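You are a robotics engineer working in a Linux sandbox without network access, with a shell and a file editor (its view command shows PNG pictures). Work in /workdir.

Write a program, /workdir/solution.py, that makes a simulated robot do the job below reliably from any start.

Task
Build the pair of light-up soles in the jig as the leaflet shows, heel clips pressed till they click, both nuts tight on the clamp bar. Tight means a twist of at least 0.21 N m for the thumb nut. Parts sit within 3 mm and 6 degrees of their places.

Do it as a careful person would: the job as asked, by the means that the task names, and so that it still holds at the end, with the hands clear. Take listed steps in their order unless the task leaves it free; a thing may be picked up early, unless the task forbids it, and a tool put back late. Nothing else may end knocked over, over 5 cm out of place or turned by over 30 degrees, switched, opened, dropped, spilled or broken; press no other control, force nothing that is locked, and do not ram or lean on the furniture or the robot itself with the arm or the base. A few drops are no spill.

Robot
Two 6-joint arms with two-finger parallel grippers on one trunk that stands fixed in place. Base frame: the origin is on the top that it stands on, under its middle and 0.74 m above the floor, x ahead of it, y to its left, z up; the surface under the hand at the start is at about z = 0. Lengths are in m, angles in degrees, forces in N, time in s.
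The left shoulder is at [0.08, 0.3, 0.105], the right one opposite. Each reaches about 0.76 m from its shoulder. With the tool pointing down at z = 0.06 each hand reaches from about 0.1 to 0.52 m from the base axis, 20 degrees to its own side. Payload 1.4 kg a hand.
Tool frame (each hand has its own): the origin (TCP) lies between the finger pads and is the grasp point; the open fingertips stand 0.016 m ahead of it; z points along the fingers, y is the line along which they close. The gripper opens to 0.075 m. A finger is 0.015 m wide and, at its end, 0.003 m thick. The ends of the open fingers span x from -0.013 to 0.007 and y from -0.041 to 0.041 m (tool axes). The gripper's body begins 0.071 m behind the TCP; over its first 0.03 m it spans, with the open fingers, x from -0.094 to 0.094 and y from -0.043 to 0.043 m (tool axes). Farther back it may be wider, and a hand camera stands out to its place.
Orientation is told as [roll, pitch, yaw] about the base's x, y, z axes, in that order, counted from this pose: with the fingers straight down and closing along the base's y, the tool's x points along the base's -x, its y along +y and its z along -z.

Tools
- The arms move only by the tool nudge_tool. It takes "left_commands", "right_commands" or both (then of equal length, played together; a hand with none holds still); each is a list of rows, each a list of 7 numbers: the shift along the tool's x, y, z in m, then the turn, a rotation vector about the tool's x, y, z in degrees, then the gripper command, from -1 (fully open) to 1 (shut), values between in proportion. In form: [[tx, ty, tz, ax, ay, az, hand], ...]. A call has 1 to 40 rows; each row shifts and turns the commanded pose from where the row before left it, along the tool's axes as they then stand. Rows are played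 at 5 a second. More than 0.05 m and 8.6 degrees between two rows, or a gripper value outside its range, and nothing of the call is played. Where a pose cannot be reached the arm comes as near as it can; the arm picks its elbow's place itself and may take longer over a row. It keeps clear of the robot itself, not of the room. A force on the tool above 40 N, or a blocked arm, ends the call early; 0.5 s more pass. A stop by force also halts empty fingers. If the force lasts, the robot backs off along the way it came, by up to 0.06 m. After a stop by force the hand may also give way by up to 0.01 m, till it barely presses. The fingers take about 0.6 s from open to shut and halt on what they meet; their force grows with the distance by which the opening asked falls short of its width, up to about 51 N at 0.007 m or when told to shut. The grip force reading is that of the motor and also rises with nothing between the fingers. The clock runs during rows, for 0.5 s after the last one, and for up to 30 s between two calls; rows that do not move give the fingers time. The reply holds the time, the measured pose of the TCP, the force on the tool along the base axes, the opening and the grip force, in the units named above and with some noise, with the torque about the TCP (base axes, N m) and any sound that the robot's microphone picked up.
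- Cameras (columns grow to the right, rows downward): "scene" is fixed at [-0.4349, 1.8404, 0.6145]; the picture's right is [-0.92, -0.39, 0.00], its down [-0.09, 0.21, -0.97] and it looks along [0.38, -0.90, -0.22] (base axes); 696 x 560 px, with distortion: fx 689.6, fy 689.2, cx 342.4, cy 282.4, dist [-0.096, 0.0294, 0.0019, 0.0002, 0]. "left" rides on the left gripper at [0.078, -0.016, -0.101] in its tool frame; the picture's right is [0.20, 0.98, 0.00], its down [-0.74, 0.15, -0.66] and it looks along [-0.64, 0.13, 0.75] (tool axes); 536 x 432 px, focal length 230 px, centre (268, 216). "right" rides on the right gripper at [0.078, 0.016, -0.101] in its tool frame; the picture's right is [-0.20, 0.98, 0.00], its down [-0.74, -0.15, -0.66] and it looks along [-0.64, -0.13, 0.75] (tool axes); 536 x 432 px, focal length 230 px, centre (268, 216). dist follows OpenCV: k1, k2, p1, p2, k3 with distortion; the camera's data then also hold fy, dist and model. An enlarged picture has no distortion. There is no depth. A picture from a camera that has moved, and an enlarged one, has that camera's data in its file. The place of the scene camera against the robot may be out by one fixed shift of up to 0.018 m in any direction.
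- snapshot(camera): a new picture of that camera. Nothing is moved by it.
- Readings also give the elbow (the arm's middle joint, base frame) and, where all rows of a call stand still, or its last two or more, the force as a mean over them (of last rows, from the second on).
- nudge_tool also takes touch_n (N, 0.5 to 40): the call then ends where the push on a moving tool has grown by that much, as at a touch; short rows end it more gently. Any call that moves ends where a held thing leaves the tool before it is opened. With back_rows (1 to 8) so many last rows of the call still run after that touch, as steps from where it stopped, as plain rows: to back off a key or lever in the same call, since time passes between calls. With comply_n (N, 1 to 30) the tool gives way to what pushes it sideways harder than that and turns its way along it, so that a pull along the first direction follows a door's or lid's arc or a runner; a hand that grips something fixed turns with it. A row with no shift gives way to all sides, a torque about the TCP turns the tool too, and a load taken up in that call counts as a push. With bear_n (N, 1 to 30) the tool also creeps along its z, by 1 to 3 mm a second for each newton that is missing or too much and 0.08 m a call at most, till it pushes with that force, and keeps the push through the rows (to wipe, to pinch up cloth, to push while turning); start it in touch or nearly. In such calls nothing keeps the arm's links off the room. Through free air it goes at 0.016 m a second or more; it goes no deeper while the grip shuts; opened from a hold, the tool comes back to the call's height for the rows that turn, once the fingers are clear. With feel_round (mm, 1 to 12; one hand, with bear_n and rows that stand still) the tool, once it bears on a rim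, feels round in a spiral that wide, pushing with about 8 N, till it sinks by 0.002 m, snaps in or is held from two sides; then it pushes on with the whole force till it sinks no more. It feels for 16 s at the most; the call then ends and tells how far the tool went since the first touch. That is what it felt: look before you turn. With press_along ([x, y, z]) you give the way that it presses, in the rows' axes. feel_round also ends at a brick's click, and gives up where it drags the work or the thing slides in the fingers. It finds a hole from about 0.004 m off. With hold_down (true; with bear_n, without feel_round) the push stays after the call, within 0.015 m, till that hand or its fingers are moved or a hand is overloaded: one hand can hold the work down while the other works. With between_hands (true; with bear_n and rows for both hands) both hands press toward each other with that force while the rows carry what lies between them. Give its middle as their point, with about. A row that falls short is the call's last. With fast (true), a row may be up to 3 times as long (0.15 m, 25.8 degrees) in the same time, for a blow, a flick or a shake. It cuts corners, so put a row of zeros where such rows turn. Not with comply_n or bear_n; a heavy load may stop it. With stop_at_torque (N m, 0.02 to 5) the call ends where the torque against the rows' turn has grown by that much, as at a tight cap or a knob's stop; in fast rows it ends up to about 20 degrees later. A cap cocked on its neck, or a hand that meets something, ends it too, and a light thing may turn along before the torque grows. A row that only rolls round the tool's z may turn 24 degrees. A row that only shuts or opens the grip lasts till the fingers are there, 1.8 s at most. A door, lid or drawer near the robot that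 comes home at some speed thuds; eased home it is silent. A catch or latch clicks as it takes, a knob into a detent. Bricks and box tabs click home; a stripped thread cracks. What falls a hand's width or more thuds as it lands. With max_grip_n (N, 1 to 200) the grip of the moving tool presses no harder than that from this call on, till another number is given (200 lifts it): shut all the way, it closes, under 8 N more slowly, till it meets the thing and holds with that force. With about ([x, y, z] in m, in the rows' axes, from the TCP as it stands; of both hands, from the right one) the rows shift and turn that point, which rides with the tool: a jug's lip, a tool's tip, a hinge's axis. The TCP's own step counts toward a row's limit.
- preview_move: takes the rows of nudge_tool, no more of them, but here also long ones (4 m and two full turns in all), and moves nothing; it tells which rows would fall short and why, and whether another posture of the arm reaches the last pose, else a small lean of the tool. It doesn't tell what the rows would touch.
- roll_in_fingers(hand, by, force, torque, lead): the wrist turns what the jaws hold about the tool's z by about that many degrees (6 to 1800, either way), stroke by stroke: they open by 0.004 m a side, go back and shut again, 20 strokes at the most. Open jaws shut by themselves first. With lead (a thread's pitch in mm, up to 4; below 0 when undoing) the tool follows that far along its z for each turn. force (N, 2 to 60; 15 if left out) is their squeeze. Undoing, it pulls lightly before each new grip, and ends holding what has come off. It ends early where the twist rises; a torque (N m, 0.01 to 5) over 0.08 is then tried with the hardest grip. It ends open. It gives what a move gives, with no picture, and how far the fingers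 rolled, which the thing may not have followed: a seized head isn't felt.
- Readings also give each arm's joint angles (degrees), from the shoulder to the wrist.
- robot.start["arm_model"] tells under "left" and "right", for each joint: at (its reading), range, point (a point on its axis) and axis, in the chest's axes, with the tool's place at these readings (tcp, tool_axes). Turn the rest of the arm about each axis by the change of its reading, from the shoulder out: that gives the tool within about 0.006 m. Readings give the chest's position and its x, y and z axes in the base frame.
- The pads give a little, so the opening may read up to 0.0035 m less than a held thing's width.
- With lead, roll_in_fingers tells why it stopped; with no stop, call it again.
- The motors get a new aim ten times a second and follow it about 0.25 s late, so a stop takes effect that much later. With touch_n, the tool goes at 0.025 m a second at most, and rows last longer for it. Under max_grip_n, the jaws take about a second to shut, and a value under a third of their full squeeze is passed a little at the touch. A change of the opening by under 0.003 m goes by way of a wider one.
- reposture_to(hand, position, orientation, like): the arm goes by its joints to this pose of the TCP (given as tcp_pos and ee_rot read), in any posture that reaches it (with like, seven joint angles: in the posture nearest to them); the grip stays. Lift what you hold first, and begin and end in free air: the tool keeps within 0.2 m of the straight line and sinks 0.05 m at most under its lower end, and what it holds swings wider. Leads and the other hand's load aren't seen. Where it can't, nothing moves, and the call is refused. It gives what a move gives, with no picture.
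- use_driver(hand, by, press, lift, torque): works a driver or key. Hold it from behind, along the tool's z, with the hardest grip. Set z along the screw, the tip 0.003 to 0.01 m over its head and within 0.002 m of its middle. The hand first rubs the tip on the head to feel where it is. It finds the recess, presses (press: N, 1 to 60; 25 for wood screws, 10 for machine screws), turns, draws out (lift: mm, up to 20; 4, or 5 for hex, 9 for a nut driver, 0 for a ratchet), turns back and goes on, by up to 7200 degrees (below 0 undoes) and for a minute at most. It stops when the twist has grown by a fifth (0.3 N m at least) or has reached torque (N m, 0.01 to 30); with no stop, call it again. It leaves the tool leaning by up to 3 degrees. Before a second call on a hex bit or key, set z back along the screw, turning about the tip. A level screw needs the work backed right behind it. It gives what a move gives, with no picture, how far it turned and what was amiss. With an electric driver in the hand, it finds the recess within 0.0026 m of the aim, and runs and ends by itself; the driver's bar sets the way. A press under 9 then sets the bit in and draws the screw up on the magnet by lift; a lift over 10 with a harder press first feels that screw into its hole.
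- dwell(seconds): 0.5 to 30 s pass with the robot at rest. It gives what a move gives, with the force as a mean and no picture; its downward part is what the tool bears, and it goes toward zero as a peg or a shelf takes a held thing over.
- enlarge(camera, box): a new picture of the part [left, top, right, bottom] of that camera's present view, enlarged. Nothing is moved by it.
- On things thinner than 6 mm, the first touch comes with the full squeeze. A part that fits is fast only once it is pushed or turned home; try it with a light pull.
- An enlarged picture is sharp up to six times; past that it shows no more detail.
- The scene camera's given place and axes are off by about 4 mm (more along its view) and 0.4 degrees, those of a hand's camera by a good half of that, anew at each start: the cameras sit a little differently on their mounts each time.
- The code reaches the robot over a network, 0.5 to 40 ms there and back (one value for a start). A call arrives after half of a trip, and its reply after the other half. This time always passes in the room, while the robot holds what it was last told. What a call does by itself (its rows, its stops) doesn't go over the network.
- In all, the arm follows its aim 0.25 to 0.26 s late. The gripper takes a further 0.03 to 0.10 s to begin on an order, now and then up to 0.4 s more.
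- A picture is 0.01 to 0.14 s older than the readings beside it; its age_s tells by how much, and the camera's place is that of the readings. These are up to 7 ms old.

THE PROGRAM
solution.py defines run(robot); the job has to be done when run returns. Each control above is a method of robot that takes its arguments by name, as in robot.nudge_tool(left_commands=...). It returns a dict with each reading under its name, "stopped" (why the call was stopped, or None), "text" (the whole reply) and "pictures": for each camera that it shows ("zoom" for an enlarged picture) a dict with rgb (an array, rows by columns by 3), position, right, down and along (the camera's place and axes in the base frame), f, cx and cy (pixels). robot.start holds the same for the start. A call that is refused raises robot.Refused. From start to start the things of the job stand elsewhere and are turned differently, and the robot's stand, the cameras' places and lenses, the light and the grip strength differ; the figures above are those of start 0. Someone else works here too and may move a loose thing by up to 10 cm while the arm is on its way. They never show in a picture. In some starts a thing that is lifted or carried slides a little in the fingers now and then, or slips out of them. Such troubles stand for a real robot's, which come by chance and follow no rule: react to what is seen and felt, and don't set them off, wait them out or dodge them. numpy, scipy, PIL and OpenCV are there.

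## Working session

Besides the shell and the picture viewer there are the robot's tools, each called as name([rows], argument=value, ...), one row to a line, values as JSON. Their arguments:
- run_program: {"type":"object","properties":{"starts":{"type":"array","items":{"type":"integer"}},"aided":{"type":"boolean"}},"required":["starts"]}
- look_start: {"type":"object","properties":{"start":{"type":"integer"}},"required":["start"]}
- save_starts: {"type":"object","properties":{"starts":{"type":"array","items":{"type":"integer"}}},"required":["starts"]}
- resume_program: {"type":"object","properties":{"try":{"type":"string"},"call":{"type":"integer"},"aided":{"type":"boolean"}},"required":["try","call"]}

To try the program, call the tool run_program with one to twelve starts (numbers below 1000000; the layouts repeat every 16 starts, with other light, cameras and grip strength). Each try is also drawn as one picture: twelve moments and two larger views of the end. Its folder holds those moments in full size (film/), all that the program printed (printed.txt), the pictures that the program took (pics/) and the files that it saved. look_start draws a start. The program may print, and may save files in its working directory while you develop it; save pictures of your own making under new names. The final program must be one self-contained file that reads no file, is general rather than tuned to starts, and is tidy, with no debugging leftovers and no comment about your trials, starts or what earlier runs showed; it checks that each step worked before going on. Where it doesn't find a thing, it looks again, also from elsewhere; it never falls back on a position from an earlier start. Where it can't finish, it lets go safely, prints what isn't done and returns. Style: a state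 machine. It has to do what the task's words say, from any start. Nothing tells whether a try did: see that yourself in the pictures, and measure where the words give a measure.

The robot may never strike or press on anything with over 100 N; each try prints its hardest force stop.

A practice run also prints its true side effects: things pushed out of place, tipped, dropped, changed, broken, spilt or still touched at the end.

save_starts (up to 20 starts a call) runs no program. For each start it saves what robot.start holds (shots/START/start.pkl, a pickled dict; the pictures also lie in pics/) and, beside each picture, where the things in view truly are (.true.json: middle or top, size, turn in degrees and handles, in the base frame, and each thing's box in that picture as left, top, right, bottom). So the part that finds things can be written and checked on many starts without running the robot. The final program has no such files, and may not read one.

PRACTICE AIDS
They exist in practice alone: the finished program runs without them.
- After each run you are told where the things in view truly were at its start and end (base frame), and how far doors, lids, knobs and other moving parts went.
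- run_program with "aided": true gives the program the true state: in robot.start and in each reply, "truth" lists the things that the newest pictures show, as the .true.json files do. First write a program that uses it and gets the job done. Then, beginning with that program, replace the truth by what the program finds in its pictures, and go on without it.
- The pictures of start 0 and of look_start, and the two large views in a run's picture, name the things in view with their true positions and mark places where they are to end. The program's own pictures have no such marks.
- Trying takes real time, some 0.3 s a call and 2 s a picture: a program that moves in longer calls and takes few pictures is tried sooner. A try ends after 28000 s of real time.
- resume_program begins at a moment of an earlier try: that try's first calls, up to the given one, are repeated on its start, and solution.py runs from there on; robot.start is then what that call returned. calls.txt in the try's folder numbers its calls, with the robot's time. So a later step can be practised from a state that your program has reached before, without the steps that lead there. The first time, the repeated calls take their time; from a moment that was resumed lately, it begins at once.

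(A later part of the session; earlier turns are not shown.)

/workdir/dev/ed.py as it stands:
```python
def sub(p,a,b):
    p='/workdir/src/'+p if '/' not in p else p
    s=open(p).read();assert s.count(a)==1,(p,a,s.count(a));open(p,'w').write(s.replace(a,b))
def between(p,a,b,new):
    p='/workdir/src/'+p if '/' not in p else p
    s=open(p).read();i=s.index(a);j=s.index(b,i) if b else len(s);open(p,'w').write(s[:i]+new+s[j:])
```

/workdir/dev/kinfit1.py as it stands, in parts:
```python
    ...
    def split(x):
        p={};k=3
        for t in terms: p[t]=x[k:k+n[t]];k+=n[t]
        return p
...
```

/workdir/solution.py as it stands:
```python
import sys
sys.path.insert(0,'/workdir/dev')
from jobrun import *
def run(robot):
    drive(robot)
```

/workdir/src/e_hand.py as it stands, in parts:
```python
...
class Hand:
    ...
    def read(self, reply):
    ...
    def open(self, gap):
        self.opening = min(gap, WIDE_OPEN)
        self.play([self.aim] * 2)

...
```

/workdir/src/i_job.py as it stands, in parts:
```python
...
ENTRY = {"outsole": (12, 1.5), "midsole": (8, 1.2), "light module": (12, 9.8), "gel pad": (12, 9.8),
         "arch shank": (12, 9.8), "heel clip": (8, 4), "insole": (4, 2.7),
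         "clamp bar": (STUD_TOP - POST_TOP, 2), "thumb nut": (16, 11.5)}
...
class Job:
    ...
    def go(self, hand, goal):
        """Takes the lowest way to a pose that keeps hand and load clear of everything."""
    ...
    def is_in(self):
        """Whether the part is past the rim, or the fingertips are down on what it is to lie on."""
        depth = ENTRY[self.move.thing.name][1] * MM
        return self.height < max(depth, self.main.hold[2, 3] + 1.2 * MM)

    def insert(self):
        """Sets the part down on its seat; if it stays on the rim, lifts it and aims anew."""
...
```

run_program(starts=[123,124,125,126,127,128,129,130])

```text
start 123: the program ran to its end; ended at 1352 s after 890 calls; force stops 0; side effects: none; picture: runs/042_start123/film.png
truly, at the start (base frame, m): lilac outsole middle [0.236, 0.099, 0.006], turned -93.0 degrees; white midsole middle [0.368, 0.628, 0.012], turned -93.0 degrees; light module middle [0.492, 0.783, 0.006], turned -66.0 degrees; arch shank middle [0.487, 0.434, 0.006], turned -112.0 degrees; gel pad middle [0.18, 0.666, 0.006], turned -110.0 degrees; pink insole middle [0.317, 0.72, 0.02], turned -90.0 degrees; lilac outsole middle [0.305, 0.504, 0.006], turned -93.0 degrees; white midsole middle [0.21, -0.029, 0.012], turned -92.0 degrees; light module middle [0.391, -0.038, 0.006], turned 151.0 degrees; arch shank middle [0.408, 0.028, 0.006], turned -69.0 degrees; gel pad middle [0.536, 0.026, 0.006], turned -103.0 degrees; pink insole middle [0.305, -0.154, 0.02], turned -109.0 degrees; clamp bar middle [0.48, 0.214, 0.006], turned -89.0 degrees; heel clip middle [0.549, 0.631, 0.01], turned -13.0 degrees; thumb nut middle [0.509, 0.497, 0.008], turned 93.0 degrees; heel clip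 middle [0.533, -0.22, 0.01], turned 63.0 degrees
truly, at the end (base frame, m): lilac outsole middle [0.328, 0.355, 0.018], turned -90.0 degrees; white midsole middle [0.328, 0.354, 0.027], turned -90.0 degrees; pink insole middle [0.327, 0.354, 0.038], turned -90.0 degrees; lilac outsole middle [0.33, 0.246, 0.018], turned -90.0 degrees; white midsole middle [0.33, 0.246, 0.027], turned -90.0 degrees; pink insole middle [0.329, 0.246, 0.038], turned -90.0 degrees; clamp bar middle [0.366, 0.299, 0.046], turned 90.0 degrees; heel clip middle [0.261, 0.353, 0.038], turned -89.0 degrees; thumb nut middle [0.365, 0.422, 0.06], turned -33.0 degrees; heel clip middle [0.263, 0.247, 0.038], turned -89.0 degrees; thumb nut middle [0.365, 0.178, 0.06], turned -146.0 degrees; insole rest middle [0.317, 0.719, 0.009], turned -90.0 degrees; insole rest middle [0.305, -0.153, 0.009], turned -109.0 degrees
ferry: the thumb nut has slipped from the right hand
Both soles are built and clamped.

start 124: the program ran to its end; ended at 1327 s after 844 calls; force stops 0; side effects: none; picture: runs/042_start124/film.png
truly, at the start (base frame, m): lilac outsole middle [0.305, -0.354, 0.006], turned -86.0 degrees; white midsole middle [0.283, 0.16, 0.012], turned -84.0 degrees; light module middle [0.47, 0.041, 0.006], turned 6.0 degrees; arch shank middle [0.432, 0.095, 0.006], turned -73.0 degrees; gel pad middle [0.461, 0.162, 0.006], turned 5.0 degrees; pink insole middle [0.327, 0.284, 0.02], turned -108.0 degrees; lilac outsole middle [0.29, 0.057, 0.006], turned -92.0 degrees; white midsole middle [0.228, -0.454, 0.012], turned -86.0 degrees; light module middle [0.508, -0.615, 0.006], turned -50.0 degrees; arch shank middle [0.511, -0.344, 0.006], turned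 -57.0 degrees; gel pad middle [0.451, -0.497, 0.006], turned -129.0 degrees; clamp bar middle [0.492, -0.156, 0.006], turned -101.0 degrees; heel clip middle [0.556, 0.248, 0.01], turned 81.0 degrees; thumb nut middle [0.459, 0.325, 0.008], turned -175.0 degrees; heel clip middle [0.381, -0.617, 0.01], turned -89.0 degrees; thumb nut middle [0.437, -0.363, 0.008], turned -13.0 degrees
truly, at the end (base frame, m): lilac outsole middle [0.331, -0.095, 0.018], turned -90.0 degrees; white midsole middle [0.331, -0.095, 0.027], turned -90.0 degrees; pink insole middle [0.331, -0.096, 0.038], turned -90.0 degrees; lilac outsole middle [0.33, -0.205, 0.018], turned -90.0 degrees; white midsole middle [0.331, -0.206, 0.027], turned -90.0 degrees; pink insole middle [0.33, -0.205, 0.038], turned -90.0 degrees; clamp bar middle [0.366, -0.151, 0.046], turned -90.0 degrees; heel clip middle [0.265, -0.095, 0.038], turned -91.0 degrees; thumb nut middle [0.365, -0.272, 0.06], turned 36.0 degrees; heel clip middle [0.264, -0.205, 0.038], turned -91.0 degrees; thumb nut middle [0.365, -0.028, 0.06], turned -41.0 degrees; insole rest middle [0.252, -0.593, 0.009], turned -102.0 degrees; insole rest middle [0.327, 0.283, 0.009], turned -108.0 degrees
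Both soles are built and clamped.

start 125: the program ran to its end; ended at 1459 s after 978 calls; force stops 0; side effects: none; picture: runs/042_start125/film.png
truly, at the start (base frame, m): lilac outsole middle [0.255, -0.354, 0.006], turned -86.0 degrees; white midsole middle [0.233, 0.161, 0.012], turned -89.0 degrees; light module middle [0.434, 0.042, 0.006], turned 67.0 degrees; gel pad middle [0.385, 0.178, 0.006], turned -58.0 degrees; pink insole middle [0.247, 0.288, 0.02], turned -87.0 degrees; lilac outsole middle [0.255, 0.054, 0.006], turned -93.0 degrees; white midsole middle [0.233, -0.452, 0.012], turned -90.0 degrees; light module middle [0.485, -0.432, 0.006], turned -54.0 degrees; arch shank middle [0.428, -0.386, 0.006], turned -82.0 degrees; gel pad middle [0.353, -0.609, 0.006], turned -77.0 degrees; pink insole middle [0.16, -0.559, 0.02], turned -87.0 degrees; clamp bar middle [0.421, -0.217, 0.006], turned -92.0 degrees; heel clip middle [0.396, 0.318, 0.01], turned -121.0 degrees; thumb nut middle [0.468, 0.128, 0.008], turned -142.0 degrees; heel clip middle [0.49, -0.594, 0.01], turned 44.0 degrees; thumb nut middle [0.417, -0.456, 0.008], turned -45.0 degrees
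truly, at the end (base frame, m): lilac outsole middle [0.28, -0.096, 0.018], turned -91.0 degrees; white midsole middle [0.281, -0.096, 0.027], turned -91.0 degrees; pink insole middle [0.28, -0.095, 0.038], turned -90.0 degrees; lilac outsole middle [0.28, -0.204, 0.018], turned -90.0 degrees; white midsole middle [0.28, -0.204, 0.027], turned -90.0 degrees; pink insole middle [0.279, -0.205, 0.038], turned -90.0 degrees; clamp bar middle [0.316, -0.149, 0.046], turned -90.0 degrees; heel clip middle [0.214, -0.096, 0.038], turned -91.0 degrees; thumb nut middle [0.315, -0.028, 0.06], turned -161.0 degrees; heel clip middle [0.213, -0.204, 0.038], turned -91.0 degrees; thumb nut middle [0.315, -0.272, 0.06], turned -100.0 degrees; insole rest middle [0.16, -0.559, 0.009], turned -87.0 degrees; insole rest middle [0.247, 0.287, 0.009], turned -87.0 degrees
Both soles are built and clamped.

start 126: the program ran to its end; ended at 1381 s after 906 calls; force stops 0; side effects: none; picture: runs/042_start126/film.png
truly, at the start (base frame, m): lilac outsole middle [0.255, -0.354, 0.006], turned -86.0 degrees; white midsole middle [0.529, 0.162, 0.012], turned 0.0 degrees; light module middle [0.423, 0.155, 0.006], turned -120.0 degrees; arch shank middle [0.428, 0.102, 0.006], turned -108.0 degrees; gel pad middle [0.4, 0.228, 0.006], turned 22.0 degrees; pink insole middle [0.224, 0.268, 0.02], turned -66.0 degrees; lilac outsole middle [0.273, 0.105, 0.006], turned 132.0 degrees; white midsole middle [0.254, -0.459, 0.012], turned -95.0 degrees; light module middle [0.478, -0.421, 0.006], turned -57.0 degrees; arch shank middle [0.419, -0.43, 0.006], turned -79.0 degrees; gel pad middle [0.406, -0.347, 0.006], turned -6.0 degrees; pink insole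 middle [0.249, -0.575, 0.02], turned -108.0 degrees; clamp bar middle [0.428, -0.136, 0.006], turned -87.0 degrees; heel clip middle [0.441, 0.295, 0.01], turned 8.0 degrees; thumb nut middle [0.405, 0.045, 0.008], turned 158.0 degrees; heel clip middle [0.468, -0.561, 0.01], turned -103.0 degrees
truly, at the end (base frame, m): lilac outsole middle [0.28, -0.095, 0.018], turned -90.0 degrees; white midsole middle [0.281, -0.094, 0.027], turned -90.0 degrees; pink insole middle [0.281, -0.095, 0.038], turned -89.0 degrees; lilac outsole middle [0.28, -0.205, 0.018], turned -89.0 degrees; white midsole middle [0.281, -0.205, 0.027], turned -89.0 degrees; pink insole middle [0.281, -0.206, 0.038], turned -89.0 degrees; clamp bar middle [0.315, -0.15, 0.046], turned -90.0 degrees; heel clip middle [0.214, -0.095, 0.038], turned -91.0 degrees; heel clip middle [0.214, -0.206, 0.038], turned -91.0 degrees; thumb nut middle [0.315, -0.272, 0.06], turned 108.0 degrees; insole rest middle [0.25, -0.575, 0.009], turned -108.0 degrees; insole rest middle [0.224, 0.267, 0.009], turned -66.0 degrees
Both soles are built and clamped.

start 127: the program ran to its end; ended at 1380 s after 949 calls; force stops 0; side effects: none; picture: runs/042_start127/film.png
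truly, at the start (base frame, m): lilac outsole middle [0.255, -0.354, 0.006], turned -86.0 degrees; white midsole middle [0.194, 0.171, 0.012], turned -95.0 degrees; light module middle [0.332, 0.219, 0.006], turned -146.0 degrees; arch shank middle [0.38, 0.1, 0.006], turned -66.0 degrees; gel pad middle [0.421, 0.166, 0.006], turned -107.0 degrees; pink insole middle [0.199, 0.272, 0.02], turned -89.0 degrees; lilac outsole middle [0.255, 0.054, 0.006], turned -93.0 degrees; white midsole middle [0.25, -0.457, 0.012], turned -88.0 degrees; light module middle [0.383, -0.347, 0.006], turned -94.0 degrees; arch shank middle [0.405, -0.459, 0.006], turned -103.0 degrees; gel pad middle [0.402, -0.536, 0.006], turned 152.0 degrees; clamp bar middle [0.449, -0.179, 0.006], turned -83.0 degrees; heel clip middle [0.389, 0.391, 0.01], turned 13.0 degrees; thumb nut middle [0.527, 0.3, 0.008], turned -91.0 degrees; heel clip middle [0.517, -0.476, 0.01], turned 89.0 degrees; insole rest middle [0.199, 0.272, 0.009], turned -89.0 degrees
truly, at the end (base frame, m): lilac outsole middle [0.279, -0.095, 0.018], turned -90.0 degrees; white midsole middle [0.279, -0.096, 0.027], turned -90.0 degrees; pink insole middle [0.279, -0.096, 0.038], turned -90.0 degrees; lilac outsole middle [0.279, -0.205, 0.018], turned -90.0 degrees; white midsole middle [0.279, -0.205, 0.027], turned -90.0 degrees; pink insole middle [0.28, -0.204, 0.038], turned -90.0 degrees; clamp bar middle [0.314, -0.15, 0.046], turned -90.0 degrees; heel clip middle [0.212, -0.204, 0.038], turned -91.0 degrees; thumb nut middle [0.315, -0.028, 0.06], turned -116.0 degrees; heel clip middle [0.212, -0.096, 0.038], turned -91.0 degrees; thumb nut middle [0.315, -0.272, 0.06], turned -154.0 degrees; insole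 rest middle [0.255, -0.555, 0.009], turned -90.0 degrees; insole rest middle [0.199, 0.272, 0.009], turned -89.0 degrees
truly, parts that move: blue shoe box right inner wall turns from 90 (shut) to 0 (open) degrees: 0 at the start, 0 to 0 on the way, 0 at the end
Both soles are built and clamped.

start 128: the program ran to its end; ended at 1658 s after 1134 calls; force stops 0; side effects: none; picture: runs/042_start128/film.png
truly, at the start (base frame, m): lilac outsole middle [0.305, -0.354, 0.006], turned -86.0 degrees; white midsole middle [0.184, 0.166, 0.012], turned -92.0 degrees; light module middle [0.473, 0.02, 0.006], turned -175.0 degrees; arch shank middle [0.345, 0.146, 0.006], turned -118.0 degrees; gel pad middle [0.519, 0.146, 0.006], turned 153.0 degrees; pink insole middle [0.256, 0.271, 0.02], turned -98.0 degrees; lilac outsole middle [0.305, 0.054, 0.006], turned -93.0 degrees; white midsole middle [0.244, -0.461, 0.012], turned -93.0 degrees; light module middle [0.423, -0.654, 0.006], turned 19.0 degrees; arch shank middle [0.455, -0.421, 0.006], turned -66.0 degrees; gel pad middle [0.478, -0.483, 0.006], turned 105.0 degrees; pink insole middle [0.289, -0.556, 0.02], turned -90.0 degrees; clamp bar middle [0.476, -0.164, 0.006], turned -88.0 degrees; heel clip middle [0.617, 0.19, 0.01], turned -173.0 degrees; thumb nut middle [0.395, 0.238, 0.008], turned -64.0 degrees; heel clip middle [0.376, -0.463, 0.01], turned 93.0 degrees
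truly, at the end (base frame, m): lilac outsole middle [0.329, -0.096, 0.018], turned -90.0 degrees; white midsole middle [0.328, -0.096, 0.027], turned -90.0 degrees; pink insole middle [0.328, -0.097, 0.038], turned -90.0 degrees; lilac outsole middle [0.33, -0.205, 0.018], turned -91.0 degrees; white midsole middle [0.33, -0.204, 0.027], turned -91.0 degrees; pink insole middle [0.33, -0.204, 0.038], turned -90.0 degrees; clamp bar middle [0.365, -0.15, 0.046], turned -90.0 degrees; heel clip middle [0.263, -0.203, 0.038], turned -91.0 degrees; thumb nut middle [0.365, -0.028, 0.06], turned 4.0 degrees; heel clip middle [0.261, -0.096, 0.038], turned -91.0 degrees; thumb nut middle [0.365, -0.272, 0.06], turned 8.0 degrees; insole rest middle [0.289, -0.555, 0.009], turned -90.0 degrees; insole rest middle [0.256, 0.27, 0.009], turned -98.0 degrees
insert: the arch shank does not go in
Both soles are built and clamped.

start 129: the program ran to its end; ended at 1343 s after 914 calls; force stops 0; side effects: none; picture: runs/042_start129/film.png
truly, at the start (base frame, m): lilac outsole middle [0.255, 0.046, 0.006], turned -86.0 degrees; white midsole middle [0.266, 0.561, 0.012], turned -86.0 degrees; light module middle [0.504, 0.498, 0.006], turned 60.0 degrees; arch shank middle [0.405, 0.551, 0.006], turned -102.0 degrees; gel pad middle [0.494, 0.755, 0.006], turned 21.0 degrees; pink insole middle [0.333, 0.658, 0.02], turned -87.0 degrees; lilac outsole middle [0.255, 0.454, 0.006], turned -93.0 degrees; white midsole middle [0.211, -0.061, 0.012], turned -99.0 degrees; light module middle [0.381, 0.077, 0.006], turned -158.0 degrees; arch shank middle [0.401, 0.005, 0.006], turned -85.0 degrees; gel pad middle [0.42, 0.135, 0.006], turned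 -165.0 degrees; pink insole middle [0.191, -0.189, 0.02], turned -70.0 degrees; clamp bar middle [0.479, 0.09, 0.006], turned 92.0 degrees; heel clip middle [0.547, 0.659, 0.01], turned -70.0 degrees; thumb nut middle [0.426, 0.412, 0.008], turned -33.0 degrees; heel clip middle [0.346, -0.25, 0.01], turned 1.0 degrees
truly, at the end (base frame, m): lilac outsole middle [0.28, 0.305, 0.018], turned -90.0 degrees; white midsole middle [0.279, 0.306, 0.027], turned -90.0 degrees; pink insole middle [0.279, 0.306, 0.038], turned -90.0 degrees; lilac outsole middle [0.279, 0.195, 0.018], turned -91.0 degrees; white midsole middle [0.279, 0.196, 0.027], turned -91.0 degrees; pink insole middle [0.279, 0.197, 0.038], turned -91.0 degrees; clamp bar middle [0.316, 0.249, 0.046], turned 90.0 degrees; heel clip middle [0.212, 0.305, 0.038], turned -90.0 degrees; thumb nut middle [0.315, 0.372, 0.06], turned -78.0 degrees; heel clip middle [0.213, 0.198, 0.038], turned -90.0 degrees; thumb nut middle [0.315, 0.128, 0.06], turned 125.0 degrees; insole rest middle [0.333, 0.657, 0.009], turned -87.0 degrees; insole rest middle [0.19, -0.188, 0.009], turned -70.0 degrees
Both soles are built and clamped.

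start 130: the program ran to its end; ended at 1370 s after 897 calls; force stops 0; side effects: none; picture: runs/042_start130/film.png
truly, at the start (base frame, m): lilac outsole middle [0.255, 0.046, 0.006], turned -86.0 degrees; white midsole middle [0.236, 0.552, 0.012], turned -88.0 degrees; light module middle [0.488, 0.491, 0.006], turned 179.0 degrees; arch shank middle [0.47, 0.405, 0.006], turned -60.0 degrees; gel pad middle [0.344, 0.657, 0.006], turned 131.0 degrees; pink insole middle [0.181, 0.69, 0.02], turned -88.0 degrees; lilac outsole middle [0.264, 0.461, 0.006], turned -89.0 degrees; white midsole middle [0.246, -0.055, 0.012], turned -87.0 degrees; light module middle [0.453, 0.0, 0.006], turned -117.0 degrees; arch shank middle [0.375, -0.039, 0.006], turned -103.0 degrees; gel pad middle [0.493, -0.069, 0.006], turned 123.0 degrees; pink insole middle [0.197, -0.16, 0.02], turned -81.0 degrees; clamp bar middle [0.448, 0.226, 0.006], turned -87.0 degrees; heel clip middle [0.339, 0.762, 0.01], turned 12.0 degrees; thumb nut middle [0.55, 0.526, 0.008], turned -130.0 degrees; heel clip middle [0.381, -0.209, 0.01], turned 79.0 degrees
truly, at the end (base frame, m): lilac outsole middle [0.279, 0.305, 0.018], turned -90.0 degrees; white midsole middle [0.279, 0.305, 0.027], turned -91.0 degrees; pink insole middle [0.28, 0.304, 0.038], turned -91.0 degrees; lilac outsole middle [0.28, 0.196, 0.018], turned -90.0 degrees; white midsole middle [0.279, 0.196, 0.027], turned -90.0 degrees; pink insole middle [0.279, 0.197, 0.038], turned -89.0 degrees; clamp bar middle [0.314, 0.251, 0.046], turned 90.0 degrees; heel clip middle [0.212, 0.305, 0.038], turned -90.0 degrees; thumb nut middle [0.315, 0.372, 0.06], turned 171.0 degrees; heel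 clip middle [0.213, 0.196, 0.038], turned -89.0 degrees; thumb nut middle [0.315, 0.128, 0.06], turned -105.0 degrees; insole rest middle [0.181, 0.69, 0.009], turned -88.0 degrees; insole rest middle [0.197, -0.159, 0.009], turned -81.0 degrees
fit: the outsole has slipped from the left hand
fit: the midsole has slipped from the left hand
Both soles are built and clamped.
```

```bash
cd /workdir; n=$(grep -n 'does not go in' runs/042_start128/log.txt | cut -d: -f1); s=$(head -$n runs/042_start128/log.txt | grep -n '^== approach' | tail -1 | cut -d: -f1); sed -n "$s,${n}p" runs/042_start128/log.txt | grep -v 'settled\|heed\|gauge jig' | sed -E 's/ +/ /g' | cut -c1-130 | head -64; ls runs/042_start128/v*
```

```text
== approach ('arch shank', 1) [454] t=639 0 right final thing [316.97 35.94 0. 0. 0. 179.91] grasp [ 0. 0. 5.5 0. 0. 180. ] gap 35
 [458] spot n=5 sup 1.00 seen 0 step [ 2.65 -2.82 0.5 0.12 -0.24 0.11] 
== grip ('arch shank', 1) [458] t=651 
 [463] r {'max_grip_n': 200} at [312.86 38.51 2.43 0.11 0.39 0.02] F [ 0.7 -0.3 0.6] T 0.02 gap 16.8 
== fit ('arch shank', 1) [464] t=660 
 [467] load n=1 sup 0.97 seen 0 step [ 0.96 -0.04 0.2 0.1 -0.4 0.03] 
 [467] gauge midsole z0.4 sup 0.99 seen 99 step [ 0.09 -0.39 0.09 0.02 0. -0.33]
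 -> rel [-0.81 -1.5 34.76 0.55 -0.62 0.21]
 [470] load n=1 sup 0.97 seen 0 step [-0.1 -0.03 0.18 0.06 0.29 -0.03] 
 [470] gauge midsole z0.4 sup 0.94 seen 94 step [ 0.05 -0.07 0.02 0.01 0.03 0.04]
 -> rel [ 0.45 0.04 16.98 0.07 -0.61 0.06]
== insert ('arch shank', 1) [470] t=665 
 [474] r {'bear_n': 4} rel [ 0.27 0.27 10.19 -0. 0.08 0.04] F [1.7 0.3 2.8] T 0.0 gap 16.8 
 [475] r {'bear_n': 4} rel [ 0.42 -0.03 10.25 -0.38 0.76 -0.28] F [-0.4 -0.5 3.8] T -0.02 gap 16.8 
 [476] r {'bear_n': 4} rel [ 0.3 0.06 10.17 -0.47 0.77 -0.28] F [-0.4 0.7 4.4] T -0.01 gap 16.8 
 [480] load n=8 sup 0.91 seen 0 step [-0.12 0.04 0.19 0.07 0.28 -0.14] 
 [480] gauge midsole z0.4 sup 0.95 seen 95 step [-0.02 0.01 0.05 0.01 0.05 0.12]
 -> rel [ 0.37 0.94 16.01 0.13 -0.59 -0.37]
 [485] r {'bear_n': 4} rel [-0.31 -0.29 10.71 0.07 0.2 0. ] F [1. 0.5 4.8] T -0.04 gap 16.8 
 [486] r {'bear_n': 4} rel [-0.22 -0.47 10.72 -0.31 0.69 -0.4 ] F [-1.4 -0.8 4.8] T -0.01 gap 16.8 
 [487] r {'bear_n': 4} rel [-0.22 -0.57 10.72 -0.31 0.69 -0.4 ] F [ 0.3 -1.2 4.8] T -0.01 gap 16.8 
 [492] load n=8 sup 0.91 seen 0 step [-0.06 0.06 0.06 0.1 -0.2 -0.05] 
 [492] gauge midsole z0.4 sup 0.97 seen 97 step [-0. -0.09 0.05 0.02 0.02 -0.06]
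 -> rel [-0.48 -0.4 16.53 -0.11 0.27 0.11]
 [495] r {'bear_n': 4} rel [ 0.33 -0.5 10.57 -0.32 0.18 0.02] F [1. 0.7 5.8] T 0.01 gap 16.8 
 [496] r {'bear_n': 4} rel [ 0.77 -0.6 10.94 -0.69 0.96 -0.3 ] F [-0.5 -1.1 3.8] T 0.0 gap 16.8 
 [497] r {'bear_n': 4} rel [ 0.46 -0.39 10.84 -0.69 0.96 -0.3 ] F [0.5 0.5 5.3] T -0.02 gap 16.8 
 [502] load n=8 sup 0.89 seen 0 step [-0.05 0.03 0.09 0.05 0.27 -0.09] 
 [502] gauge midsole z0.4 sup 0.96 seen 96 step [-0.08 -0.02 0.07 0.01 0.07 -0.01]
 -> rel [ 0.02 -0.11 16.02 0.08 -0.62 0. ]
 [507] r {'bear_n': 4} rel [-1.29 0.84 10.62 0.01 0.08 -0.02] F [1. 0.1 5.3] T -0.03 gap 16.8 
 [508] r {'bear_n': 4} rel [-0.91 0.59 10.55 -0.3 0.25 -0.72] F [-0.4 -0.1 4.7] T -0.01 gap 16.8 
 [509] r {'bear_n': 4} rel [-1.23 1.01 10.46 -0.3 0.26 -0.72] F [-0.1 -0.7 5.3] T -0.02 gap 16.8 
 [514] load n=8 sup 0.89 seen 0 step [ 0.02 0. -0.05 0.03 -0.3 0.14] 
 [514] gauge midsole z0.4 sup 0.97 seen 97 step [-0.03 -0.01 0.05 0.02 0.03 0.02]
 -> rel [-0.95 0.28 15.69 0.05 0.34 0.15]
 [518] r {'bear_n': 4} rel [ 1.73 0.23 12.18 -0.07 0.14 0.06] F [2. 0.2 5.3] T -0.02 gap 16.8 
 [519] r {'bear_n': 4} rel [ 2.71 -0.49 12.24 -0.57 0.34 -0.34] F [-0.2 -0.8 4.1] T -0.01 gap 16.8 
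 [520] r {'bear_n': 4} rel [ 2.71 -0.59 12.24 -0.57 0.34 -0.34] F [-0.8 -0.4 5. ] T -0.02 gap 16.8 
 [525] load n=1 sup 0.97 seen 0 step [ 0.09 0.08 -0.11 0.09 -0.2 0.04] 
 [525] gauge midsole z0.4 sup 0.97 seen 97 step [-0.09 -0.01 0.12 0.01 0.04 -0.06]
 -> rel [-0.67 -0.7 16.93 0.1 0.32 0.14]
 [528] r {'bear_n': 4} rel [-0.35 -0.36 10.53 -0.01 0.13 0.05] F [0.1 0. 3.5] T 0.01 gap 16.8 
 [529] r {'bear_n': 4} rel [ 0.06 -0.35 10.44 -0.5 0.52 -0.46] F [-0.8 0. 3.9] T -0.04 gap 16.8 
 [530] r {'bear_n': 4} rel [ 0.06 -0.67 10.43 -0.5 0.52 -0.36] F [1.7 0.2 4.8] T -0.02 gap 16.8 
 [535] load n=7 sup 0.94 seen 0 step [-0.03 -0.06 0.03 0.01 0.16 0.13] 
 [535] gauge midsole z0.4 sup 0.97 seen 97 step [-0.03 0.02 0.1 0.02 0. 0.02]
 -> rel [-0.28 0.39 16.43 0.11 -0.19 0.25]
 [538] r {'bear_n': 4} rel [-0.41 1.57 10.63 -0.25 0.61 -0.08] F [-0.2 0.4 4.1] T 0.03 gap 16.8 
 [539] r {'bear_n': 4} rel [ 0.07 0.24 10.35 -0.74 0.72 -0.07] F [-2.3 -1.3 4.2] T 0.0 gap 16.8 
 [540] r {'bear_n': 4} rel [-0.34 0.87 10.55 -0.74 0.72 -0.17] F [ 0.9 -0.3 5.2] T -0.02 gap 16.8 
 [545] load n=8 sup 0.91 seen 0 step [-0.02 0.02 0.07 0.02 0.13 -0.01] 
 [545] gauge midsole z0.4 sup 0.97 seen 97 step [-0.03 0.02 0.08 0.01 0.02 0.03]
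 -> rel [-0.3 0.12 16.88 -0.04 -0.03 -0.07]
 [547] r {'bear_n': 4} rel [-1. 0.11 10.56 0.05 -0.14 -0.17] F [0.9 1.4 4.5] T -0.01 gap 16.8 
 [548] r {'bear_n': 4} rel [-0.81 0.46 10.56 -0.24 0.34 -0.68] F [-1.2 -1.2 5. ] T -0.03 gap 16.8 
 [549] r {'bear_n': 4} rel [-0.6 0.14 10.56 -0.24 0.34 -0.58] F [-1.1 -1.2 4.1] T -0.02 gap 16.8 
 [554] load n=3 sup 0.94 seen 0 step [ 0.02 0.07 -0.04 0.08 -0.05 -0.13] 
 [554] gauge midsole z0.4 sup 0.97 seen 97 step [-0.02 -0.01 0.07 0.01 0.02 -0.02]
 -> rel [-0.4 -0.41 17.29 0.04 0.3 0.03]
 [559] r {'bear_n': 4} rel [ 1.26 -1.87 12.22 -0.17 0.19 -0.06] F [0.3 0.3 2.3] T 0.01 gap 16.8 
 [560] r {'bear_n': 4} rel [ 2.35 -1.45 12.11 -0.57 0.2 -0.35] F [-1. -0.2 4.9] T 0.02 gap 16.8 
 [561] r {'bear_n': 4} rel [ 2.33 -1.45 12.14 -0.57 0.3 -0.36] F [-1.7 -0.4 3.9] T -0.06 gap 16.8 
 [566] load n=1 sup 0.94 seen 0 step [-0.17 -0.05 0.21 0.03 0.29 -0.07] 
runs/042_start128/v0575_trouble.png
```

```bash
cd /workdir; grep -A9 "^== grip ('arch shank', 1) \[458" runs/042_start128/log.txt | sed -E 's/ +/ /g' | cut -c1-130; python3 - <<'E'
import glob,re,numpy as np
# grip heights for the small parts
out=[]
for f in sorted(glob.glob('/workdir/runs/03[379]*/log.txt')+glob.glob('/workdir/runs/042*/log.txt')):
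    L=open(f).read().split('\n');fin=False
    for i,l in enumerate(L):
        if l.startswith('== approach'): fin=' final ' in l and any(k in l for k in('module','shank','gel pad','nut'));name=l.split("'")[1]
        if fin and "'max_grip_n': 200} at" in l:
            v=re.findall(r'at \[([^\]]*)\]',l)[0].split();prev=[x for x in L[i-3:i] if 'settled' in x]
            s=re.findall(r'settled \[([^\]]*)\]',prev[-1])[0].split() if prev else [0]*6
            out.append((float(v[2]),float(s[2]),f[14:26],name));fin=False
z=np.array([o[0] for o in out]);print(len(z),np.percentile(z,[0,1,5,25,50,75,95,99,100]))
for o in sorted(out)[:8]: print(o)
E
```

```text
== grip ('arch shank', 1) [458] t=651 
 [460] r {'heed': 0} at [313.56 38.04 20.11 0.1 0.39 -0.08] F [ 0.9 0.9 -0.3] T 0.01 gap 36.0 
 [461] r {'heed': 0} at [314.71 39.6 25.57 -0.12 0.01 0.1 ] F [ 0.3 0.6 -0.3] T -0.02 gap 36.0 
 [461] settled [ 0.16 0.85 2.07 -0.12 0.01 0.05]
 [462] settled [-0.62 0.28 -0.47 -0.02 0. 0.06]
 [463] r {'max_grip_n': 200} at [312.86 38.51 2.43 0.11 0.39 0.02] F [ 0.7 -0.3 0.6] T 0.02 gap 16.8 
== fit ('arch shank', 1) [464] t=660 
 [467] load n=1 sup 0.97 seen 0 step [ 0.96 -0.04 0.2 0.1 -0.4 0.03] 
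 [467] gauge jig z1.5 sup 0.83 seen 79 step [-0.86 -0.29 0.45 0.32 -0.61 -0.09]
 [467] gauge midsole z0.4 sup 0.99 seen 99 step [ 0.09 -0.39 0.09 0.02 0. -0.33]
253 [1.81   2.31   3.348  4.31   4.92   5.47   6.214  6.7636 7.06  ]
(1.81, -0.83, '042_start123', 'thumb nut')
(2.16, -0.33, '037_start101', 'arch shank')
(2.18, -0.11, '039_start117', 'thumb nut')
(2.43, -0.47, '042_start128', 'arch shank')
(2.71, -0.18, '037_start103', 'gel pad')
(2.85, -0.33, '033_start80/', 'light module')
(3.01, -0.9, '039_start117', 'arch shank')
(3.01, -0.78, '039_start113', 'light module')
```

```bash
cd /workdir; python3 - <<'E'
import sys;sys.path.insert(0,'dev')
from ed import *
f='src/i_job.py'
sub(f,'''        """Whether the part is past the rim, or the fingertips are down on what it is to lie on."""
        depth = ENTRY[self.move.thing.name][1] * MM
        return self.height < max(depth, self.main.hold[2, 3] + 1.2 * MM)
''','''        """Whether the part is well past the rim, or as deep as the fingertips let it go."""
        entry, depth = np.array(ENTRY[self.move.thing.name]) * MM
        deepest = self.main.hold[2, 3] + 1.2 * MM
        if self.move.thing.name in POCKETS:
            deepest = entry + min(deepest, -1 * MM)
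        return self.height < max(depth, deepest)
''')
E
cat dev/x_drop.py; cat dev/build.sh; cat dev/sm.sh; echo "import sys;sys.path.insert(0,'/workdir/dev');from x_drop import run" > solution.py
```

```text
from jobrun import *
P=[0.5]
def run(robot):
    seed=int(abs(robot.start['left_tcp_pos'][0]*1e4+robot.start['right_tcp_pos'][2]*1e5+robot.start['left_ft_force'][0]*1e3));rng=np.random.default_rng(seed)
    done=set();seen=set();play=Hand.play
    def drop(h,aims,rest=0,**o):
        j=JOB[0]
        if h.load is not None and j.state in('fit','ferry') and len(aims)>=8 and not o and j.move not in seen:
            seen.add(j.move)
            if j.step not in done and rng.random()<P[0]:
                done.add(j.step);k=int(rng.integers(1,min(18,len(aims)-2)))
                rows=h.rows_to(aims[:k+2]);key=h.name+'_commands'
                for r in rows[key][k-1:]: r[6]=float(max(-1,1-2*(h.gap+.012)/WIDE_OPEN))
                h.read(h.robot.nudge_tool(**rows));h.aim=aims[k+1]
                play(h,[h.aim]*2)
                log('   INJ',j.step,'row',k,'at',show(h.frame@h.hold),'gap',mm(h.gap))
                if j.move.grasp.fits(h.gap): log('   (still held)');h.open(h.gap+.012);h.slide(shifted(h.frame,.02*UP));h.shut()
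                raise Trouble(f'injected drop {j.step}')
        return play(h,aims,rest,**o)
    Hand.play=drop
    base.print=lambda *a:(log('!!',*a),None if 'injected' in a[0] else print(*a))
    drive(robot)
#!/bin/sh
cd /workdir && cat src/[a-j]*.py > solution.py && python3 -c "import ast;ast.parse(open('solution.py').read())" && wc -l solution.py
#!/bin/bash
# compact summary of runs
for r in "$@"; do echo "#### $r"; grep -E -B${B:-0} '^!!|^== search|^END|left the tool|Traceback' /workdir/runs/$r/log.txt | grep -v '^--' | cut -c1-${W:-170}; done
```

run_program(starts=[131,132,133,134,135,136])

```text
start 131: the program ran to its end; ended at 806 s after 538 calls; force stops 0; side effects: none; picture: runs/043_start131/film.png
truly, at the start (base frame, m): lilac outsole middle [0.255, -0.354, 0.006], turned -86.0 degrees; white midsole middle [0.191, 0.156, 0.012], turned -97.0 degrees; light module middle [0.458, 0.151, 0.006], turned -146.0 degrees; arch shank middle [0.337, 0.134, 0.006], turned -74.0 degrees; gel pad middle [0.569, 0.188, 0.006], turned 30.0 degrees; pink insole middle [0.225, 0.3, 0.02], turned -122.0 degrees; lilac outsole middle [0.231, 0.055, 0.006], turned -93.0 degrees; white midsole middle [0.222, -0.456, 0.012], turned -86.0 degrees; light module middle [0.454, -0.388, 0.006], turned 79.0 degrees; arch shank middle [0.355, -0.428, 0.006], turned -76.0 degrees; gel pad middle [0.45, -0.622, 0.006], turned 121.0 degrees; pink insole middle [0.206, -0.579, 0.02], turned -75.0 degrees; clamp bar middle [0.45, -0.196, 0.006], turned -103.0 degrees; heel clip middle [0.377, 0.223, 0.01], turned 6.0 degrees; thumb nut middle [0.422, 0.345, 0.008], turned 110.0 degrees; heel clip middle [0.353, -0.613, 0.01], turned -101.0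 degrees
truly, at the end (base frame, m): lilac outsole middle [0.28, -0.095, 0.018], turned -90.0 degrees; white midsole middle [0.191, 0.156, 0.012], turned -97.0 degrees; arch shank middle [0.337, 0.134, 0.006], turned -74.0 degrees; pink insole middle [0.225, 0.3, 0.02], turned -122.0 degrees; lilac outsole middle [0.316, -0.101, 0.029], turned -90.0 degrees; white midsole middle [0.222, -0.456, 0.012], turned -86.0 degrees; light module middle [0.454, -0.388, 0.006], turned 79.0 degrees; arch shank middle [0.355, -0.428, 0.006], turned -76.0 degrees; gel pad middle [0.45, -0.622, 0.006], turned 121.0 degrees; pink insole middle [0.206, -0.579, 0.02], turned -75.0 degrees; clamp bar middle [0.45, -0.196, 0.006], turned -103.0 degrees; heel clip middle [0.377, 0.223, 0.01], turned 6.0 degrees; heel clip middle [0.353, -0.613, 0.01], turned -101.0 degrees; thumb nut middle [0.414, -0.47, 0.008], turned 59.0 degrees; insole rest middle [0.206, -0.578, 0.009], turned -75.0 degrees; insole rest middle [0.225, 0.3, 0.009], turned -122.0 degrees
search: the outsole is nowhere to be seen
search: the outsole is nowhere to be seen
search: the outsole is nowhere to be seen
Not done: right outsole, left midsole, right midsole, left light module, right light module, left gel pad, right gel pad, left arch shank, right arch shank, left heel clip, right heel clip, left insole, right insole, clamp bar, left thumb nut, right thumb nut

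start 132: the program ran to its end; ended at 806 s after 551 calls; force stops 0; side effects: none; picture: runs/043_start132/film.png
truly, at the start (base frame, m): lilac outsole middle [0.255, -0.354, 0.006], turned -86.0 degrees; white midsole middle [0.245, 0.157, 0.012], turned -93.0 degrees; light module middle [0.449, 0.162, 0.006], turned -165.0 degrees; arch shank middle [0.429, 0.112, 0.006], turned -89.0 degrees; gel pad middle [0.441, 0.044, 0.006], turned 60.0 degrees; pink insole middle [0.213, 0.27, 0.02], turned -84.0 degrees; lilac outsole middle [0.255, 0.054, 0.006], turned -93.0 degrees; white midsole middle [0.262, -0.458, 0.012], turned -84.0 degrees; light module middle [0.491, -0.431, 0.006], turned -22.0 degrees; arch shank middle [0.428, -0.344, 0.006], turned -88.0 degrees; gel pad middle [0.412, -0.659, 0.006], turned 107.0 degrees; pink insole middle [0.278, -0.56, 0.02], turned -86.0 degrees; clamp bar middle [0.45, -0.161, 0.006], turned -87.0 degrees; heel clip middle [0.506, 0.319, 0.01], turned 121.0 degrees; thumb nut middle [0.521, 0.238, 0.008], turned -100.0 degrees; heel clip middle [0.476, -0.558, 0.01], turned -63.0 degrees
truly, at the end (base frame, m): lilac outsole middle [0.279, -0.095, 0.018], turned -90.0 degrees; white midsole middle [0.245, 0.157, 0.012], turned -93.0 degrees; light module middle [0.449, 0.162, 0.006], turned -165.0 degrees; arch shank middle [0.429, 0.112, 0.006], turned -89.0 degrees; gel pad middle [0.441, 0.044, 0.006], turned 60.0 degrees; pink insole middle [0.213, 0.27, 0.02], turned -84.0 degrees; lilac outsole middle [0.301, -0.101, 0.029], turned -91.0 degrees; white midsole middle [0.262, -0.458, 0.012], turned -84.0 degrees; light module middle [0.491, -0.431, 0.006], turned -22.0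 degrees; arch shank middle [0.428, -0.344, 0.006], turned -88.0 degrees; gel pad middle [0.412, -0.659, 0.006], turned 107.0 degrees; pink insole middle [0.278, -0.56, 0.02], turned -86.0 degrees; clamp bar middle [0.45, -0.161, 0.006], turned -87.0 degrees; heel clip middle [0.506, 0.319, 0.01], turned 121.0 degrees; thumb nut middle [0.521, 0.238, 0.008], turned -100.0 degrees; heel clip middle [0.476, -0.558, 0.01], turned -63.0 degrees
search: the outsole is nowhere to be seen
search: the outsole is nowhere to be seen
search: the outsole is nowhere to be seen
Not done: right outsole, left midsole, right midsole, left light module, right light module, left gel pad, right gel pad, left arch shank, right arch shank, left heel clip, right heel clip, left insole, right insole, clamp bar, left thumb nut, right thumb nut

start 133: the program ran to its end; ended at 1480 s after 979 calls; force stops 0; side effects: none; picture: runs/043_start133/film.png
truly, at the start (base frame, m): lilac outsole middle [0.255, 0.046, 0.006], turned -86.0 degrees; white midsole middle [0.244, 0.561, 0.012], turned -92.0 degrees; light module middle [0.58, 0.493, 0.006], turned 19.0 degrees; arch shank middle [0.345, 0.478, 0.006], turned -81.0 degrees; gel pad middle [0.473, 0.492, 0.006], turned -4.0 degrees; pink insole middle [0.134, 0.681, 0.02], turned -65.0 degrees; lilac outsole middle [0.215, 0.463, 0.006], turned -90.0 degrees; white midsole middle [0.268, -0.06, 0.012], turned -91.0 degrees; light module middle [0.46, -0.105, 0.006], turned -164.0 degrees; arch shank middle [0.415, 0.002, 0.006], turned -109.0 degrees; gel pad middle [0.298, -0.189, 0.006], turned 92.0 degrees; pink insole middle [0.169, -0.182, 0.02], turned -73.0 degrees; clamp bar middle [0.428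, 0.303, 0.006], turned -82.0 degrees; heel clip middle [0.536, 0.661, 0.01], turned -98.0 degrees; thumb nut middle [0.399, 0.65, 0.008], turned -80.0 degrees; heel clip middle [0.382, -0.158, 0.01], turned -161.0 degrees
truly, at the end (base frame, m): lilac outsole middle [0.279, 0.305, 0.018], turned -90.0 degrees; white midsole middle [0.278, 0.304, 0.027], turned -90.0 degrees; pink insole middle [0.279, 0.304, 0.038], turned -90.0 degrees; lilac outsole middle [0.28, 0.196, 0.018], turned -90.0 degrees; white midsole middle [0.28, 0.196, 0.027], turned -90.0 degrees; pink insole middle [0.279, 0.196, 0.038], turned -91.0 degrees; clamp bar middle [0.314, 0.251, 0.046], turned 90.0 degrees; heel clip middle [0.212, 0.304, 0.038], turned -89.0 degrees; thumb nut middle [0.315, 0.372, 0.06], turned 169.0 degrees; heel clip middle [0.213, 0.197, 0.038], turned -90.0 degrees; thumb nut middle [0.315, 0.128, 0.06], turned 38.0 degrees; insole rest middle [0.135, 0.681, 0.009], turned -65.0 degrees; insole rest middle [0.169, -0.181, 0.009], turned -73.0 degrees
Both soles are built and clamped.

start 134: the program ran to its end; ended at 1734 s after 1125 calls; force stops 0; side effects: none; picture: runs/043_start134/film.png
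truly, at the start (base frame, m): lilac outsole middle [0.215, 0.045, 0.006], turned -90.0 degrees; white midsole middle [0.24, 0.543, 0.012], turned 86.0 degrees; light module middle [0.565, 0.498, 0.006], turned 148.0 degrees; arch shank middle [0.368, 0.502, 0.006], turned -54.0 degrees; gel pad middle [0.231, 0.77, 0.006], turned 17.0 degrees; pink insole middle [0.267, 0.658, 0.02], turned -89.0 degrees; lilac outsole middle [0.15, 0.433, 0.006], turned 81.0 degrees; white midsole middle [0.17, -0.046, 0.012], turned -91.0 degrees; light module middle [0.447, -0.067, 0.006], turned 89.0 degrees; arch shank middle [0.368, 0.028, 0.006], turned -64.0 degrees; gel pad middle [0.373, -0.234, 0.006], turned 9.0 degrees; pink insole middle [0.248, -0.201, 0.02], turned -87.0 degrees; clamp bar middle [0.438, 0.269, 0.006], turned -89.0 degrees; heel clip middle [0.506, 0.672, 0.01], turned -73.0 degrees; thumb nut middle [0.441, 0.455, 0.008], turned 45.0 degrees; heel clip middle [0.46, -0.2, 0.01], turned -152.0 degrees
truly, at the end (base frame, m): lilac outsole middle [0.279, 0.305, 0.018], turned -90.0 degrees; white midsole middle [0.279, 0.305, 0.027], turned -91.0 degrees; pink insole middle [0.279, 0.306, 0.038], turned -91.0 degrees; lilac outsole middle [0.28, 0.196, 0.018], turned -91.0 degrees; white midsole middle [0.279, 0.197, 0.027], turned -91.0 degrees; pink insole middle [0.278, 0.196, 0.038], turned -92.0 degrees; clamp bar middle [0.315, 0.251, 0.046], turned 90.0 degrees; heel clip middle [0.212, 0.305, 0.038], turned -90.0 degrees; thumb nut middle [0.315, 0.372, 0.06], turned -16.0 degrees; heel clip middle [0.213, 0.198, 0.038], turned -90.0 degrees; thumb nut middle [0.315, 0.128, 0.06], turned -162.0 degrees; insole rest middle [0.267,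 0.658, 0.009], turned -89.0 degrees; insole rest middle [0.247, -0.194, 0.009], turned -88.0 degrees
ferry: the gel pad has slipped from the left hand
Both soles are built and clamped.

start 135: the program ran to its end; ended at 2323 s after 1571 calls; force stops 0; side effects: none; picture: runs/043_start135/film.png
truly, at the start (base frame, m): lilac outsole middle [0.254, -0.354, 0.006], turned -86.0 degrees; white midsole middle [0.245, 0.164, 0.012], turned -89.0 degrees; light module middle [0.421, 0.001, 0.006], turned 5.0 degrees; arch shank middle [0.471, 0.07, 0.006], turned -98.0 degrees; gel pad middle [0.441, 0.228, 0.006], turned -169.0 degrees; pink insole middle [0.255, 0.256, 0.02], turned -90.0 degrees; lilac outsole middle [0.255, 0.054, 0.006], turned -93.0 degrees; white midsole middle [0.277, -0.46, 0.012], turned -89.0 degrees; light module middle [0.368, -0.587, 0.006], turned 51.0 degrees; arch shank middle [0.403, -0.354, 0.006], turned -105.0 degrees; gel pad middle [0.404, -0.484, 0.006], turned -91.0 degrees; pink insole middle [0.196, -0.588, 0.02], turned -61.0 degrees; clamp bar middle [0.428, -0.18, 0.006], turned -88.0 degrees; heel clip middle [0.454, 0.381, 0.01], turned -109.0 degrees; thumb nut middle [0.579, 0.109, 0.008], turned -65.0 degrees; heel clip middle [0.477, -0.555, 0.01], turned 83.0 degrees
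truly, at the end (base frame, m): lilac outsole middle [0.281, -0.095, 0.018], turned -90.0 degrees; white midsole middle [0.281, -0.095, 0.027], turned -90.0 degrees; pink insole middle [0.281, -0.094, 0.038], turned -88.0 degrees; lilac outsole middle [0.28, -0.205, 0.018], turned -90.0 degrees; white midsole middle [0.28, -0.204, 0.027], turned -90.0 degrees; pink insole middle [0.28, -0.204, 0.038], turned -89.0 degrees; clamp bar middle [0.315, -0.149, 0.046], turned -90.0 degrees; heel clip middle [0.214, -0.096, 0.038], turned -92.0 degrees; thumb nut middle [0.315, -0.028, 0.06], turned -72.0 degrees; heel clip middle [0.213, -0.204, 0.038], turned -91.0 degrees; thumb nut middle [0.315, -0.272, 0.06], turned 168.0 degrees; insole rest middle [0.196, -0.588, 0.009], turned -61.0 degrees; insole rest middle [0.255, 0.255, 0.009], turned -90.0 degrees
insert: the clamp bar does not go in
insert: the clamp bar does not go in
Both soles are built and clamped.

start 136: the program ran to its end; ended at 1669 s after 1140 calls; force stops 0; side effects: none; picture: runs/043_start136/film.png
truly, at the start (base frame, m): lilac outsole middle [0.243, -0.351, 0.006], turned 97.0 degrees; white midsole middle [0.203, 0.151, 0.012], turned -89.0 degrees; light module middle [0.478, 0.132, 0.006], turned 179.0 degrees; arch shank middle [0.404, 0.088, 0.006], turned -68.0 degrees; gel pad middle [0.447, -0.044, 0.006], turned -126.0 degrees; pink insole middle [0.299, 0.293, 0.02], turned -119.0 degrees; lilac outsole middle [0.246, 0.052, 0.006], turned -91.0 degrees; white midsole middle [0.232, -0.463, 0.012], turned -89.0 degrees; light module middle [0.506, -0.462, 0.006], turned 23.0 degrees; arch shank middle [0.389, -0.42, 0.006], turned -88.0 degrees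; gel pad middle [0.374, -0.615, 0.006], turned 80.0 degrees; pink insole middle [0.169, -0.572, 0.02], turned -84.0 degrees; clamp bar middle [0.456, -0.228, 0.006], turned -95.0 degrees; heel clip middle [0.41, 0.173, 0.01], turned -105.0 degrees; thumb nut middle [0.558, 0.215, 0.008], turned 93.0 degrees; heel clip middle [0.382, -0.501, 0.01], turned -13.0 degrees
truly, at the end (base frame, m): lilac outsole middle [0.28, -0.095, 0.018], turned -90.0 degrees; white midsole middle [0.28, -0.095, 0.027], turned -90.0 degrees; pink insole middle [0.28, -0.096, 0.038], turned -90.0 degrees; lilac outsole middle [0.279, -0.204, 0.018], turned -90.0 degrees; white midsole middle [0.278, -0.205, 0.027], turned -91.0 degrees; pink insole middle [0.278, -0.205, 0.038], turned -90.0 degrees; clamp bar middle [0.314, -0.151, 0.046], turned -90.0 degrees; thumb nut middle [0.315, -0.272, 0.06], turned -56.0 degrees; heel clip middle [0.212, -0.203, 0.038], turned -91.0 degrees; thumb nut middle [0.315, -0.028, 0.06], turned -115.0 degrees; insole rest middle [0.168, -0.57, 0.009], turned -90.0 degrees; insole rest middle [0.298, 0.292, 0.009], turned -119.0 degrees
grip: the fingers missed the insole
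Both soles are built and clamped.
```

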